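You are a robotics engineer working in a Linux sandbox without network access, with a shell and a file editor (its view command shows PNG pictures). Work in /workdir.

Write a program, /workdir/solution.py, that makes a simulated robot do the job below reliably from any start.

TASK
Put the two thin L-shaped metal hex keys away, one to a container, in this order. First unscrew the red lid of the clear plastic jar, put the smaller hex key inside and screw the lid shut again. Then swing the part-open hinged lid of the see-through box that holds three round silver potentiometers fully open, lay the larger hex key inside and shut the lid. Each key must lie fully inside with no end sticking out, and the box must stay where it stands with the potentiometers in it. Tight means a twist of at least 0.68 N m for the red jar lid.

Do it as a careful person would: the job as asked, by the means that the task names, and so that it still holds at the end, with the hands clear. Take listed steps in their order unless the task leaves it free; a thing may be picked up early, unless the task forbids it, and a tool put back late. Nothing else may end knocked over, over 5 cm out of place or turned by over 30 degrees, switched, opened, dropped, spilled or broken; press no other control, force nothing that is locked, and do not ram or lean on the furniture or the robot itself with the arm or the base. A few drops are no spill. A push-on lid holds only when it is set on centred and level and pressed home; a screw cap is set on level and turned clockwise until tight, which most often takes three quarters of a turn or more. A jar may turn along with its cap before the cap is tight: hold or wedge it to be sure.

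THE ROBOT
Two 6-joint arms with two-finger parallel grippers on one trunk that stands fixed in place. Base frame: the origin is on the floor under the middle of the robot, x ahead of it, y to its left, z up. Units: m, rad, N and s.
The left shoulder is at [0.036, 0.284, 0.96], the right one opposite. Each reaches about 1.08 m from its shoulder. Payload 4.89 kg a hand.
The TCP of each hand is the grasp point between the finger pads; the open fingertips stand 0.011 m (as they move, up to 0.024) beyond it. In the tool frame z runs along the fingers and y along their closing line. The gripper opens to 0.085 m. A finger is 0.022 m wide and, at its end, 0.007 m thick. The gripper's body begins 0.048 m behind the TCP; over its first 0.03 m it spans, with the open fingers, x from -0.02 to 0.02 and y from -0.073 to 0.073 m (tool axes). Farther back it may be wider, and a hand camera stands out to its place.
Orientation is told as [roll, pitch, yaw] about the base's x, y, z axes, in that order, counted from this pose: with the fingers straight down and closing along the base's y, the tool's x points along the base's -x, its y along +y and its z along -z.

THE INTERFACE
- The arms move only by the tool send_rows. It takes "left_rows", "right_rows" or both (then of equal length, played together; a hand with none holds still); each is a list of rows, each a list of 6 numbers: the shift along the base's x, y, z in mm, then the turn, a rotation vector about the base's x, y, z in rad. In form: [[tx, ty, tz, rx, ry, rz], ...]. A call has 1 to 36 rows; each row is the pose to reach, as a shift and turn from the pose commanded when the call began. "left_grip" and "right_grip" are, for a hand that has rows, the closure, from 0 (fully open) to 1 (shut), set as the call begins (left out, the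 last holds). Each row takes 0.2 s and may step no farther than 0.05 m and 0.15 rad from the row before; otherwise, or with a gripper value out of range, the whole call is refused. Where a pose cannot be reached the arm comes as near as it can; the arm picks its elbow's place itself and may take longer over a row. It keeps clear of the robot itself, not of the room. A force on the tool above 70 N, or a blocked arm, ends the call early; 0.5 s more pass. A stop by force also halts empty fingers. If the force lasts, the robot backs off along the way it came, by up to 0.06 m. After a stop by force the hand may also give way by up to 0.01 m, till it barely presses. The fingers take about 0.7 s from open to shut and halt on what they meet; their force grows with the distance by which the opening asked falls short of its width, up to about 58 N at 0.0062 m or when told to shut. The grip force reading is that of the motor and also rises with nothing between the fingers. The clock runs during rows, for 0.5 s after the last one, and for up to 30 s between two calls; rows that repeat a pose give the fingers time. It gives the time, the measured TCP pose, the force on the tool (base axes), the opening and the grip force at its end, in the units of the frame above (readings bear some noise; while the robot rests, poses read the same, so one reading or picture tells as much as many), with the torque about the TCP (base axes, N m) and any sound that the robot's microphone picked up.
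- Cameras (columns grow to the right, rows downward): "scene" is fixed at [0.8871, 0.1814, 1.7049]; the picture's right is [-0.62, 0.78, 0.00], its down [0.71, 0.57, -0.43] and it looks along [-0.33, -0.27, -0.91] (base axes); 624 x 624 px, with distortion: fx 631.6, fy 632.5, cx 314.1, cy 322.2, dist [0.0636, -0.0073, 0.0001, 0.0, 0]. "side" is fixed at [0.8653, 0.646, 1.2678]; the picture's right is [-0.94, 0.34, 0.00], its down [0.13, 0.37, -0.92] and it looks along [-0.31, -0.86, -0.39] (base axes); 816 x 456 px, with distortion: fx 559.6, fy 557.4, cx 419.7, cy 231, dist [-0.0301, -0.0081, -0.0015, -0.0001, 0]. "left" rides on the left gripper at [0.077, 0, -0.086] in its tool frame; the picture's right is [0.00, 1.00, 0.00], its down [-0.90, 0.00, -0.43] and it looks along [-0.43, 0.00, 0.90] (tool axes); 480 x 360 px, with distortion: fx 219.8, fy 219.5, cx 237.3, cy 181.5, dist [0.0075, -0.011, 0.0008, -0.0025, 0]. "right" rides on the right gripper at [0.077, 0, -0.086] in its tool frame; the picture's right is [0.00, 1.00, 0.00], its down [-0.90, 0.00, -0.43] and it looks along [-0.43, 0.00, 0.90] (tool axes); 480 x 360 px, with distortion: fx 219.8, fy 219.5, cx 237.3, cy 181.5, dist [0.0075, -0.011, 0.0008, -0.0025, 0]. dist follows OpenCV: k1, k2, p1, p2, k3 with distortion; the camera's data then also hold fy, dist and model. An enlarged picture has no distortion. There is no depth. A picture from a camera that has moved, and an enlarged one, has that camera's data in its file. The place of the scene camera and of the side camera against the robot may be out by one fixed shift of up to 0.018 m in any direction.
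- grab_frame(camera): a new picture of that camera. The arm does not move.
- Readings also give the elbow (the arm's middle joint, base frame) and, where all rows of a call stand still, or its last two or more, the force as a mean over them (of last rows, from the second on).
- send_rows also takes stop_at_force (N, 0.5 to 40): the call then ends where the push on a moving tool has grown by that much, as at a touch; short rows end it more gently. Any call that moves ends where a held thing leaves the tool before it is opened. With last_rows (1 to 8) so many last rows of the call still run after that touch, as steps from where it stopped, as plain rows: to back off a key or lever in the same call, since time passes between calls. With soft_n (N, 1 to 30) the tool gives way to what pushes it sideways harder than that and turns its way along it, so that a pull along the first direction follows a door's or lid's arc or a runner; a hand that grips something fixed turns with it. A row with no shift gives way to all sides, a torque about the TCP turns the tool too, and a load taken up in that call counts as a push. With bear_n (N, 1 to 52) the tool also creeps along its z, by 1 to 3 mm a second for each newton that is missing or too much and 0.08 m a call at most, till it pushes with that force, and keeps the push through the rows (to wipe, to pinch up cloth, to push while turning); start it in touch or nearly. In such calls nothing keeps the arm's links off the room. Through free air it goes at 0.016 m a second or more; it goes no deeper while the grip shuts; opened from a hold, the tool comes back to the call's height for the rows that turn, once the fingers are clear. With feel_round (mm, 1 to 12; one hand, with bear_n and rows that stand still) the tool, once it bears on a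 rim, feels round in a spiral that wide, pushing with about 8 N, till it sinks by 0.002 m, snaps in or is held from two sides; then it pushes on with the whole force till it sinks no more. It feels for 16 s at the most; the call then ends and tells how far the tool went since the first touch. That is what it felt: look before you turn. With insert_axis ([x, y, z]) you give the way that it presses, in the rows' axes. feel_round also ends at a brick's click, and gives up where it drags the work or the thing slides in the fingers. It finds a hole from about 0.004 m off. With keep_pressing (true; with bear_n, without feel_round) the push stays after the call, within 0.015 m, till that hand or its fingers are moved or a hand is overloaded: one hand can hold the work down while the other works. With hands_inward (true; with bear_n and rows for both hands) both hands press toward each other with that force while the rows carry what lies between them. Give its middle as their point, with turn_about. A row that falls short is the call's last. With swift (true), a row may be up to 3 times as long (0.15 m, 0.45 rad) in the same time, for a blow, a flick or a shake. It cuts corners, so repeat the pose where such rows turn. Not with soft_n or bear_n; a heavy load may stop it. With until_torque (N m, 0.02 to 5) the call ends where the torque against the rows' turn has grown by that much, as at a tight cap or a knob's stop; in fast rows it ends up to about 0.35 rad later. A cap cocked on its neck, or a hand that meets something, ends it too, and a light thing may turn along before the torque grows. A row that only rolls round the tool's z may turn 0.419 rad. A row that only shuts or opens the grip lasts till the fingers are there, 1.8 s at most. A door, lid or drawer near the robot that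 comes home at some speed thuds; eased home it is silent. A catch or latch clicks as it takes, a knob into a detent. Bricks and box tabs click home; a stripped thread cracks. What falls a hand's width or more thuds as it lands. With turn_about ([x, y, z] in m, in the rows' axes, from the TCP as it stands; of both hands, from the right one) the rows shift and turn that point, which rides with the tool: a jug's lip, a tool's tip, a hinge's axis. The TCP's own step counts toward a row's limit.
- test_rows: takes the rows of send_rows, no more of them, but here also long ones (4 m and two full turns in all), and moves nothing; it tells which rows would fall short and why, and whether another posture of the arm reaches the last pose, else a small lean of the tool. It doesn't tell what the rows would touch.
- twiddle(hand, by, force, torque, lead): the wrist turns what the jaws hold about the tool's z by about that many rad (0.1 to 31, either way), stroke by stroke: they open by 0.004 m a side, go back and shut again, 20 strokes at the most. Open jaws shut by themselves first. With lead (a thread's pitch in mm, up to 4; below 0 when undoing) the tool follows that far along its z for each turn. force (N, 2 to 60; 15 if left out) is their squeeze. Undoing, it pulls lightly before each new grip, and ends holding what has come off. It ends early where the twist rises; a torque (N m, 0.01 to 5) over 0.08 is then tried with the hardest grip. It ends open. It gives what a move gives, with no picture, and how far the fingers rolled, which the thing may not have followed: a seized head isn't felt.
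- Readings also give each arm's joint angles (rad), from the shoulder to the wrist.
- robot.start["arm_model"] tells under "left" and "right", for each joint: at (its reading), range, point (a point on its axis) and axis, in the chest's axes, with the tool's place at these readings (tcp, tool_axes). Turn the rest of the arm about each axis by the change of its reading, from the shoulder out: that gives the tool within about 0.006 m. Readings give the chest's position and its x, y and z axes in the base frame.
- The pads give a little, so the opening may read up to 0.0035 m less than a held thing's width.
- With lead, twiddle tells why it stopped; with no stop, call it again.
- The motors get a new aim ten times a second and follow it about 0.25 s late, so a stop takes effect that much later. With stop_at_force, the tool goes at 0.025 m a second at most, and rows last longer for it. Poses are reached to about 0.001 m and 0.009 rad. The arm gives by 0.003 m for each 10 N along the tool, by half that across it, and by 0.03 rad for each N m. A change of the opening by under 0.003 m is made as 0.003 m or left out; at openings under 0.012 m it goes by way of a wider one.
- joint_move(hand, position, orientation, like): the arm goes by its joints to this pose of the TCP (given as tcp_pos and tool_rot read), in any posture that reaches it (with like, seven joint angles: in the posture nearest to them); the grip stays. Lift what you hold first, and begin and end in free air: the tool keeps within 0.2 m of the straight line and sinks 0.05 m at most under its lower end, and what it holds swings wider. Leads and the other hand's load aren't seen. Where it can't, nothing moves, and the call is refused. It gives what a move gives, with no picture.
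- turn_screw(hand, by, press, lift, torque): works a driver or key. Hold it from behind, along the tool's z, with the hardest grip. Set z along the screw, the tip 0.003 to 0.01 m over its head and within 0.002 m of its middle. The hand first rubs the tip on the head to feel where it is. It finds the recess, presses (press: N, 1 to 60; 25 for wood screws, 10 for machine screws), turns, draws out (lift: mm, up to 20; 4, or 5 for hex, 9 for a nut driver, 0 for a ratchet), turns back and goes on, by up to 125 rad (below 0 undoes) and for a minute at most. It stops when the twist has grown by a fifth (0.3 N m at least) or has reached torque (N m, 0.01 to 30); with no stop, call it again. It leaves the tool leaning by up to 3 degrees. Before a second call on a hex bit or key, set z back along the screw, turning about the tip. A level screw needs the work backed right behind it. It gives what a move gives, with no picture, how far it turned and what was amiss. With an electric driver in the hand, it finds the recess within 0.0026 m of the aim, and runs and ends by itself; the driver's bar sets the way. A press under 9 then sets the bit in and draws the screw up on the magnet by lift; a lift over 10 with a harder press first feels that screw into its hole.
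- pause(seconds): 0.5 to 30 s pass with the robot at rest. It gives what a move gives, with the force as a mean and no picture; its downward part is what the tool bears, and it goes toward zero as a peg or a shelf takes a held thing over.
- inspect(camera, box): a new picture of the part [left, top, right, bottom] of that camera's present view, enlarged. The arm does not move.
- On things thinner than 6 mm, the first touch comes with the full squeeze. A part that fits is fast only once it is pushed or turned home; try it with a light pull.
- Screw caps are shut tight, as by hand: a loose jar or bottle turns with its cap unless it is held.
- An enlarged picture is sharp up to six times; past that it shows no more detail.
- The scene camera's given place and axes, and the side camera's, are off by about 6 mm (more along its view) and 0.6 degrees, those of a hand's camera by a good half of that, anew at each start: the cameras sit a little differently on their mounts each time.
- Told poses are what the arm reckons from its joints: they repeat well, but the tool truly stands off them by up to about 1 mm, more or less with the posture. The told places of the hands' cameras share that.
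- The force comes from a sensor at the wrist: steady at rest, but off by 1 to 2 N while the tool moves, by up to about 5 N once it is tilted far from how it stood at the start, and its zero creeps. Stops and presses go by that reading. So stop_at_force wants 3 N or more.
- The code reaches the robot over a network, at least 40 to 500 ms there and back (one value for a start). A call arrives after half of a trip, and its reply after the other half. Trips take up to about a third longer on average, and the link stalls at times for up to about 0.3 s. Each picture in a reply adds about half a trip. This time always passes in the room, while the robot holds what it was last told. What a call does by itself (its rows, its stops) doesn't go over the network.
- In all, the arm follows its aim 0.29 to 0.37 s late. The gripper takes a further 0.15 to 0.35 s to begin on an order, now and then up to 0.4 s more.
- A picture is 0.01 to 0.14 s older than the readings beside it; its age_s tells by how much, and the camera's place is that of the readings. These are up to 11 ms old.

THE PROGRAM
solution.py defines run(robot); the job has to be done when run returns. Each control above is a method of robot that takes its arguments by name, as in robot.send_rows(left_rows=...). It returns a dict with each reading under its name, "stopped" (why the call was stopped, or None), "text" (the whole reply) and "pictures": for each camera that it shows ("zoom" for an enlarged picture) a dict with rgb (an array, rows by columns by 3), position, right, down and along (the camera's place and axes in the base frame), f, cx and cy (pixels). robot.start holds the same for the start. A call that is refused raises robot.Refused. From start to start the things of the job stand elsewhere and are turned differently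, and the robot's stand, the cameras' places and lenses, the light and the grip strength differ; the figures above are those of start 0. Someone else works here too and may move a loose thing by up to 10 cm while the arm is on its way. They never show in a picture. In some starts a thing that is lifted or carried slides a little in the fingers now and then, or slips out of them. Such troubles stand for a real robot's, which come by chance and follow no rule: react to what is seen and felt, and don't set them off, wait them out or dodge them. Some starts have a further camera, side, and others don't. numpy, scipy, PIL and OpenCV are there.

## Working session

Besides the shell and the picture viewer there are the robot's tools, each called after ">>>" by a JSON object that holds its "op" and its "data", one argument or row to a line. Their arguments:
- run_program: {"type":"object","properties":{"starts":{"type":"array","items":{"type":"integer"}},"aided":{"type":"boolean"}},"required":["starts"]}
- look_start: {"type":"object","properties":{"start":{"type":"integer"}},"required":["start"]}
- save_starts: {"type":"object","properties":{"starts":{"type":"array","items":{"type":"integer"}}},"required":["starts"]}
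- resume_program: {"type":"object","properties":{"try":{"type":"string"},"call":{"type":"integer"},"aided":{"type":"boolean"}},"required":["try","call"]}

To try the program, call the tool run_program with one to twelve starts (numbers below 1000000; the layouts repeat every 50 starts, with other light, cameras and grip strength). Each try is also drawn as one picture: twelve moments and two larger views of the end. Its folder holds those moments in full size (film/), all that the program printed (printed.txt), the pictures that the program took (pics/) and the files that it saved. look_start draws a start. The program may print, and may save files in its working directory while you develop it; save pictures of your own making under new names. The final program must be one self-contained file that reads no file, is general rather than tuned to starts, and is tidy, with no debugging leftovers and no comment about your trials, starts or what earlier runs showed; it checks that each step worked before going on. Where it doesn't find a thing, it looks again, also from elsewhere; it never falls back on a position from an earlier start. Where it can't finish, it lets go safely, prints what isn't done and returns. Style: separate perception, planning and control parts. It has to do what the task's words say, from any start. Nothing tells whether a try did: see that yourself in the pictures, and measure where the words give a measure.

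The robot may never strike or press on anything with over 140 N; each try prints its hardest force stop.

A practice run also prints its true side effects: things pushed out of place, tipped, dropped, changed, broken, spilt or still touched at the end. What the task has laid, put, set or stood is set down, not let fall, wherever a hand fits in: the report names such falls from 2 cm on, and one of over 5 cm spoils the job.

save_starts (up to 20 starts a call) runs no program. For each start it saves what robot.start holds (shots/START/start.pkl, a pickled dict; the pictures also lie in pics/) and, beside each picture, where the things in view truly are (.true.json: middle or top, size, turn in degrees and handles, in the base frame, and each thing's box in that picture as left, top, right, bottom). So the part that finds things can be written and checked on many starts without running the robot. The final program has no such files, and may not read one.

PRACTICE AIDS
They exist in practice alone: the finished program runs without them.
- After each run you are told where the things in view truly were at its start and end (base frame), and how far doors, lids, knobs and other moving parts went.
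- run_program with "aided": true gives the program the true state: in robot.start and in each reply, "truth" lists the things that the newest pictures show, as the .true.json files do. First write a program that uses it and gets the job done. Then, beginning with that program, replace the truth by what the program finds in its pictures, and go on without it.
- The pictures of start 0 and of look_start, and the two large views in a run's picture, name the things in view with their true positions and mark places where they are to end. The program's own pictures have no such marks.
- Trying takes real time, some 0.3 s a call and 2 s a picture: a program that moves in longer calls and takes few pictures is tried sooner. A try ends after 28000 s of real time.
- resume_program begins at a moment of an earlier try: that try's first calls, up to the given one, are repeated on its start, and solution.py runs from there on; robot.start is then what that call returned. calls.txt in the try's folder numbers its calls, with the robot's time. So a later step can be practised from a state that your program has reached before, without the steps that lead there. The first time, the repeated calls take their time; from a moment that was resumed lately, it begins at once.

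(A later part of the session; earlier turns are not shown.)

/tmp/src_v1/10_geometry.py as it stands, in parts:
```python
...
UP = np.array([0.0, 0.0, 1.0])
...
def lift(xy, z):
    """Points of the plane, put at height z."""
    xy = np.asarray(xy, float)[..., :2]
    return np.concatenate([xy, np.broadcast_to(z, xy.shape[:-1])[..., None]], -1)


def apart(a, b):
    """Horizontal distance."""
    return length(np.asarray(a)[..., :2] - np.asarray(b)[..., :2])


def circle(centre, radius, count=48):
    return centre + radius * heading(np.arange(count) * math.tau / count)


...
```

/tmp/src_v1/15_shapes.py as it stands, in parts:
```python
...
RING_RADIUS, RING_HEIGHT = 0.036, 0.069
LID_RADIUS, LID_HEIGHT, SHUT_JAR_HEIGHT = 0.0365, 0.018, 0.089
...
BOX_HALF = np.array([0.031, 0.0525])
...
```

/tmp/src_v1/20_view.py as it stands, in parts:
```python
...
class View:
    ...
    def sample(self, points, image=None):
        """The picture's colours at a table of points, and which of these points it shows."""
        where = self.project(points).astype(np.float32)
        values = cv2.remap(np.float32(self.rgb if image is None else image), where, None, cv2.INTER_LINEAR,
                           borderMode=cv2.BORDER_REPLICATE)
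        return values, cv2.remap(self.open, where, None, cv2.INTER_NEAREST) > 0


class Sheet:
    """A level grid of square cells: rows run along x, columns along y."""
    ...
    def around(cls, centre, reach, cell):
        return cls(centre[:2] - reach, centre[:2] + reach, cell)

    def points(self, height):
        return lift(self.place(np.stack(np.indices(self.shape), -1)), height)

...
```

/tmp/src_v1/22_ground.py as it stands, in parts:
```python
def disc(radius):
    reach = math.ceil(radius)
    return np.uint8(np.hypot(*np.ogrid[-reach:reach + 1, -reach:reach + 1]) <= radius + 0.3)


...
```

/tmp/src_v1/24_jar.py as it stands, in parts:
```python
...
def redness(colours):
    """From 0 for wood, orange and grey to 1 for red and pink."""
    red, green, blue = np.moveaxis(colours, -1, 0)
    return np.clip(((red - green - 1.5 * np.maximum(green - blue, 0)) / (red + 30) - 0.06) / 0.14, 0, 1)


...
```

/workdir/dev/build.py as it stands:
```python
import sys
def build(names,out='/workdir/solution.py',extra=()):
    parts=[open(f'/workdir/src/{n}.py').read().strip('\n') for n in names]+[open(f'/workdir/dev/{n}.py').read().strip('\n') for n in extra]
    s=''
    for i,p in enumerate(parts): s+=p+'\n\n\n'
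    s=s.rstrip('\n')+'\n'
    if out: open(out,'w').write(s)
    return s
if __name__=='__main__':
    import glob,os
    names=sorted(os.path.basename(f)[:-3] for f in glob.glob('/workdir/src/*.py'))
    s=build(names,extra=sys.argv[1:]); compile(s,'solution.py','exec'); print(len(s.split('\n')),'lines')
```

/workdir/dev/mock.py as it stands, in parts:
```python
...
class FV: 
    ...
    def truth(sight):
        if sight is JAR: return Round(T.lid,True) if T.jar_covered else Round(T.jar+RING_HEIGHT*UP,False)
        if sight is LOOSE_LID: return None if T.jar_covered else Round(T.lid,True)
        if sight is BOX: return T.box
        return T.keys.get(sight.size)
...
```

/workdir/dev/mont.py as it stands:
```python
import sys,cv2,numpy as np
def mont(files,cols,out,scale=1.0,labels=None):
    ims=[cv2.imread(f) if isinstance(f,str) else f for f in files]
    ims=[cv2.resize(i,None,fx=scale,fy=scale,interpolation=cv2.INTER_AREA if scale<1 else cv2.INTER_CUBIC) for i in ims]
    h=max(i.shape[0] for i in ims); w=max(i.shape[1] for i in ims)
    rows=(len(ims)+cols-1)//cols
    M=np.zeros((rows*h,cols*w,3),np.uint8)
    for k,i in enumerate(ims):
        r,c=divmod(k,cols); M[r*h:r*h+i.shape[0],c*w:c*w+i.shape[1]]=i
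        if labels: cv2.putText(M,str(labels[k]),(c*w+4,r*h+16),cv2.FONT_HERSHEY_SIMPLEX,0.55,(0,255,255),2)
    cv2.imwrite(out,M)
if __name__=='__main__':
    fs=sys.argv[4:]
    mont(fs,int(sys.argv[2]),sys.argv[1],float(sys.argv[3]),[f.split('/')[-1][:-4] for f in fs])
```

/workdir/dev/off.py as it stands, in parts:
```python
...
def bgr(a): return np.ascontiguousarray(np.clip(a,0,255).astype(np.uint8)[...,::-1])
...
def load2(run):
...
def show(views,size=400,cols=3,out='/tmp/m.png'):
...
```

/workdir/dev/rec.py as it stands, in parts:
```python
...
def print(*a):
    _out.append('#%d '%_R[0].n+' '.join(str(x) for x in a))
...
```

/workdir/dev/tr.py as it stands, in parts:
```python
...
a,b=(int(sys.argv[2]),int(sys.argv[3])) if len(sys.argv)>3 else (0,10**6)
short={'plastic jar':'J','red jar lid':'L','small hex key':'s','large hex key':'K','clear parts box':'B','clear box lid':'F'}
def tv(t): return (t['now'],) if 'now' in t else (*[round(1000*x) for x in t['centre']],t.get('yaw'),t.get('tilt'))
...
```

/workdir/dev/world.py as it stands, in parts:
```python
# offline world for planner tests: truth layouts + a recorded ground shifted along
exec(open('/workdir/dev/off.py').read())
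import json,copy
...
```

```bash
cd /workdir && cat > /tmp/t1.py <<'E'
exec(open('/workdir/dev/off.py').read())
def change(a,b,pts,inside,cell):
    ims=[]
    for v in (a,b):
        c,sh=v.sample(pts); g=np.log(cv2.GaussianBlur(c,(0,0),0.0004/cell).mean(-1)+20); ims.append(g-np.median(g[inside])); inside=inside&sh
    k=disc(0.0012/cell)
    d=np.maximum(cv2.erode(ims[0],k)-ims[1],ims[1]-cv2.dilate(ims[0],k))*inside
    return ims,d
out=[]
for run,pairs in (('017_start0',[(87,91,'j'),(91,111,'j'),(172,173,'b'),(173,193,'b')]),):
    V,L=load2(run)
    for i,j,k in pairs:
        a,b=V[i],V[j]; T=a.truth
        c=np.array(T['plastic jar' if k=='j' else 'clear parts box']['centre'])
        sh=Sheet.around(c,0.06,0.0005); pts=sh.points(0.86+(0.005 if k=='j' else 0.018))
        inside=apart(pts,c)<0.037 if k=='j' else (abs(pts[...,:2]-c[:2])<BOX_HALF).all(-1)
        ims,d=change(a,b,pts,inside,sh.cell)
        print(run,i,j,[(t,(d>t).sum()*0.25) for t in (0.05,0.1,0.15,0.2)])
        out+=[bgr(a.sample(pts)[0]),bgr(b.sample(pts)[0]),bgr(np.repeat(d[...,None]*800,3,-1))]
show(out,300,6)
E
python /tmp/t1.py; cat runs/017_start0/out.txt runs/018_start1/out.txt
```

```text
017_start0 87 91 [(0.05, np.float64(3.0)), (0.1, np.float64(0.0)), (0.15, np.float64(0.0)), (0.2, np.float64(0.0))]
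017_start0 91 111 [(0.05, np.float64(678.5)), (0.1, np.float64(441.75)), (0.15, np.float64(261.0)), (0.2, np.float64(117.75))]
017_start0 172 173 [(0.05, np.float64(32.25)), (0.1, np.float64(11.0)), (0.15, np.float64(3.5)), (0.2, np.float64(0.75))]
017_start0 173 193 [(0.05, np.float64(793.25)), (0.1, np.float64(581.25)), (0.15, np.float64(427.0)), (0.2, np.float64(324.75))]
#51 holder sees [ 3.6 -0.3 89. ]
#89 Done: open the jar.
#96 hover look 2.3
#104 jar from above [ 0.5 -0.  69. ]
#111 in jar [(0.43, 's')]
#111 Done: put the small key into the jar.
#117 holder sees [ 1.8  0.4 69. ]
#127 lid from above [ 0.2 -0.   0. ]
#146 bound in stroke 2
#163 Done: screw the jar shut.
#166 flap 48.5
#172 flap 120.0
#172 Done: open the box.
#178 hover look 2.8
#187 box from above None
#193 Done: lay the large key into the box.
#194 flap 120.0
#199 pressed at 0.039942505931053085
#202 flap 3.1
#202 Done: shut the box.
#48 holder sees [-1.2 -0.2 89. ]
#86 Done: open the jar.
#94 hover look 3.7
#101 Trouble with "put the small key into the jar": the right hand did not get to [ 0.871 -0.209  0.982]: stopped in row 11 (right hand): the held thing left the tool; the commanded pose is now the measured one.
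#118 hover look 1.9
#136 hover look 2.3
#144 jar from above None
#144 Trouble with "put the small key into the jar": the jar is not where it was.
#157 hover look 2.4
#164 Trouble with "put the small key into the jar": the right hand did not get to [ 0.874 -0.212  0.982]: stopped in row 14 (right hand): the held thing left the tool; the commanded pose is now the measured one.
#196 Trouble with "put the small key into the jar": the small hex key is not to be seen.
#198 in jar [(0.32, 's'), (0.21, 'l')]
#198 Done: put the small key into the jar.
#204 holder sees [-1.4  0.1 69. ]
#214 lid from above [-0.3  0.1  0. ]
#232 bound in stroke 2
#249 Done: screw the jar shut.
#251 flap 48.8
#257 flap 119.1
#257 Done: open the box.
#264 hover look 2.1
#272 box from above None
#279 Done: lay the large key into the box.
#280 flap 120.0
#285 pressed at 0.039119103746346084
#288 flap 0.2
#288 Done: shut the box.
```

View /tmp/m.png

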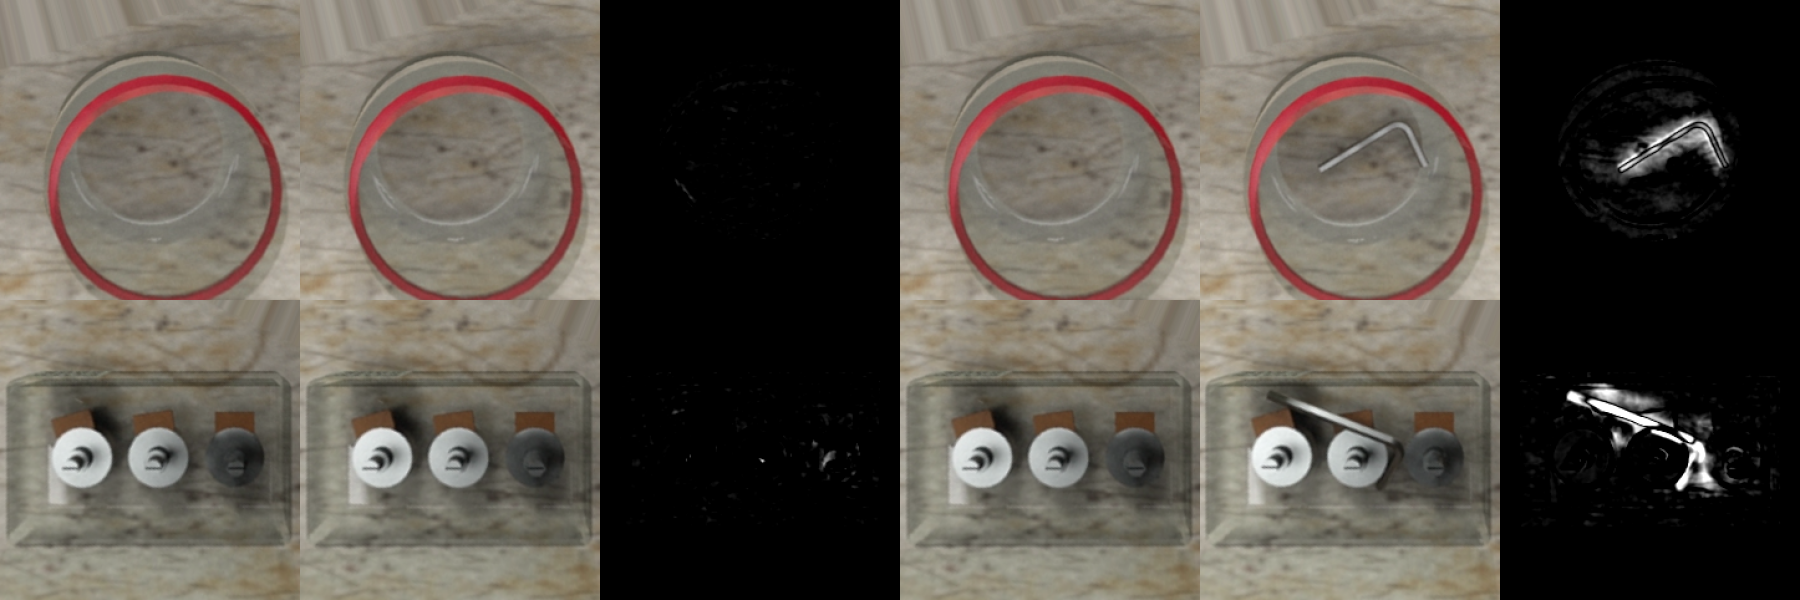

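```bash
cd /workdir && grep -h "refused" runs/018_*/out.txt | cut -c1-400; python dev/tr.py 018_start5 74 95 | cut -c1-170; cat > /tmp/t2.py <<'E'
exec(open('/workdir/dev/off.py').read())
def share(view, top):
    radii = RING_RADIUS + np.arange(-0.005, 0.0021, 0.001)
    colours, shown = view.sample(top + radii[:, None] * circle(0*UP, 1)[:, None])
    usable = shown.all(1)
    return usable.mean(), np.mean(redness(colours)[usable].max(1) > 0.5) if usable.any() else 0
for run in ['017_start0']+[f'018_start{i}' for i in range(1,11)]:
    V,L=load2(run); o=[]
    for n,v in V.items():
        if not isinstance(n,int) or 'plastic jar' not in v.truth: continue
        t=v.tag
        if not (t.endswith('stow_small_key/glance/close_up') or v.camera=='scene' or t.endswith('hold_jar/glance/close_up')): continue
        J=np.array(v.truth['plastic jar']['centre']); lid=np.array(v.truth['red jar lid']['centre'])
        top=lift(J,L.ground.height+(SHUT_JAR_HEIGHT if apart(J,lid)<0.01 else RING_HEIGHT))
        u,s=share(v,top)
        if u>0.3: o.append(f"{n}{v.camera[0]}{'L' if apart(J,lid)<0.01 else 'r'}:{u:.2f}/{s:.2f}/{share(v,top+[0.006,0.006,0])[1]:.2f}")
    print(run,' '.join(o))
E
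python /tmp/t2.py
```

```text
#88 Trouble with "open the jar": joint_move was refused: it found no way there; nothing moved.
74 achieve/open_jar/unscrew r7 [820.2,-120.2,951.9] y-74 w85.1
75 hieve/open_jar/unscrew/grip_across/set_opening r1 [820.2,-120.2,952.1] y-74 w73.9 L(820,-121,944,-163.0,0)
76 achieve/open_jar/unscrew r15 [820.2,-120.3,952.1] y22 w73.9 L(820,-120,944,-67.0,0)
77 achieve/open_jar/unscrew r8 [820.2,-120.4,966.3] y22 w73.9 L(820,-120,958,-67.0,0)
78 achieve/open_jar/take_lid r5 [820.2,-120.2,986.1] y22 w73.9 L(820,-120,978,-67.0,0)
79 achieve/open_jar/lay_lid_aside/go r16 [798.0,-263.7,903.7] y22 w73.9 J(820,-120,903,-90.0,0) L(798,-263,895,-67.0,0)
80 achieve/open_jar/lay_lid_aside/set_down r4 [798.4,-263.8,884.7] y22 w73.9 J(820,-121,903,-90.0,0) L(798,-264,876,-67.0,0)
81 eve/open_jar/lay_lid_aside/set_down/touch_down r8 [798.6,-263.8,877.6] y22 w73.9 STOP stopped in row 7 (right hand): the force L(799,-264,869,-67.0,0)
82 ve/open_jar/lay_lid_aside/set_down/set_opening r1 [798.6,-263.8,877.6] y22 w85.1
83 achieve/open_jar/lay_lid_aside/set_down r5 [798.2,-263.8,917.4] y22 w85.1
84 achieve/open_jar/unflip/park r20 [450.3,-449.9,1200.0] y-0 w85.1
85 achieve/open_jar/unflip/set_opening l1 [816.1,-119.9,900.2] y155 w85.1 F[1,-4,-2] T0.44
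86 achieve/open_jar/unflip l7 [754.9,-90.3,918.3] y155 w85.1 F[2,-4,-3] T0.44
87 achieve/open_jar/unflip l8 [658.8,-45.3,1110.2] y155 w85.1 F[1,-4,-3] T0.46
89 achieve/recover/unflip l5 [562.4,-0.9,1110.0] y155 w85.1 F[1,-3,-3] T0.43
90 achieve/recover/unflip/change_posture l0 [450.4,450.2,1199.9] y0 w85.1
91 achieve/jar_is_open/jar/_face/go r21 [849.5,-108.7,1078.2] y21 w85.1
92 achieve/jar_is_open/jar/glance PIC right
93 achieve/jar_is_open/loose_lid/_face/go r9 [856.6,-251.7,1008.2] y12 w85.1
94 achieve/jar_is_open/loose_lid/glance PIC right
95 achieve/small_key_is_stowed/jar/_face/go r9 [850.2,-108.6,1078.9] y22 w85.1
017_start0 5sL:1.00/1.00/1.00 30sL:0.94/1.00/1.00 31sL:1.00/1.00/1.00 51lL:1.00/1.00/1.00 104rr:0.71/1.00/0.49 117lr:1.00/1.00/0.67
018_start1 5sL:1.00/1.00/0.79 30sL:0.88/1.00/0.89 31sL:1.00/1.00/0.73 48lL:1.00/1.00/0.73 108sr:1.00/1.00/0.56 109sr:1.00/1.00/0.48 144rr:0.67/1.00/0.38 171sr:1.00/1.00/0.56 172sr:1.00/1.00/0.48 204lr:1.00/1.00/0.42Traceback (most recent call last):
  File "/tmp/t2.py", line 13, in <module>
    J=np.array(v.truth['plastic jar']['centre']); lid=np.array(v.truth['red jar lid']['centre'])
                                                               ~~~~~~~^^^^^^^^^^^^^^^
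KeyError: 'red jar lid'
```

```bash
cd /workdir && sed -i "s/if not isinstance(n,int) or 'plastic jar' not in v.truth: continue/if not isinstance(n,int) or 'plastic jar' not in v.truth or 'red jar lid' not in v.truth: continue/" /tmp/t2.py && python /tmp/t2.py
```

```text
017_start0 5sL:1.00/1.00/1.00 30sL:0.94/1.00/1.00 31sL:1.00/1.00/1.00 51lL:1.00/1.00/1.00 104rr:0.71/1.00/0.49 117lr:1.00/1.00/0.67
018_start1 5sL:1.00/1.00/0.79 30sL:0.88/1.00/0.89 31sL:1.00/1.00/0.73 48lL:1.00/1.00/0.73 108sr:1.00/1.00/0.56 109sr:1.00/1.00/0.48 144rr:0.67/1.00/0.38 171sr:1.00/1.00/0.56 172sr:1.00/1.00/0.48 204lr:1.00/1.00/0.42
018_start2 30sL:0.33/1.00/1.00 31sL:1.00/1.00/0.75 48lL:1.00/1.00/0.75
018_start3 5sL:1.00/1.00/0.81 30sL:1.00/1.00/0.77 31sL:1.00/1.00/0.81 48lL:1.00/1.00/0.69 111sr:1.00/1.00/0.48 112sr:1.00/1.00/0.48 147lr:1.00/0.96/0.38
018_start4 5sL:1.00/1.00/1.00 30sL:1.00/1.00/1.00 31sL:1.00/1.00/1.00 50lL:1.00/1.00/0.73 113sr:1.00/1.00/0.50 114sr:1.00/1.00/0.50 144rr:0.65/1.00/0.55 166rr:0.65/0.97/0.39
018_start5 5sL:1.00/1.00/1.00 30sL:1.00/1.00/1.00 31sL:1.00/1.00/1.00 54lL:1.00/1.00/0.65 112rr:0.69/1.00/0.47 132rr:0.67/1.00/0.47 152rr:0.67/1.00/0.47 172rr:0.69/1.00/0.52 192rr:0.65/1.00/0.47
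018_start6 5sL:1.00/1.00/0.85 30sL:1.00/1.00/0.85 31sL:1.00/1.00/0.88 50lL:1.00/1.00/0.81 109rr:0.65/1.00/0.33 134rr:0.65/1.00/0.63 156rr:0.65/1.00/0.62 178rr:0.65/1.00/0.63
018_start7 5sL:1.00/1.00/0.88 30sL:1.00/1.00/0.85 31sL:1.00/1.00/0.90 48lL:1.00/1.00/0.79 118rr:0.65/1.00/0.31 141rr:0.65/1.00/0.57 167sr:1.00/1.00/0.44 168sr:1.00/1.00/0.46 184rr:0.67/1.00/0.57
018_start8 5sL:1.00/1.00/0.77 30sL:0.94/1.00/0.77 31sL:1.00/1.00/0.73 52lL:1.00/1.00/0.65 106rr:0.65/1.00/0.35 132rr:0.65/1.00/0.35 158rr:0.65/1.00/0.35 184rr:0.65/1.00/0.39 205rr:0.65/1.00/0.35
018_start9 5sL:1.00/1.00/0.73 30sL:0.31/1.00/1.00 31sL:1.00/1.00/0.71 51lL:1.00/0.75/0.56 104rr:0.65/1.00/0.61 124rr:0.65/1.00/0.59 144rr:0.65/1.00/0.61 164rr:0.65/1.00/0.62
018_start10 30sL:1.00/1.00/0.71 31sL:1.00/1.00/0.71 52lL:1.00/1.00/0.65 122rr:0.67/1.00/0.40 142rr:0.67/1.00/0.40 162rr:0.67/1.00/0.42
```

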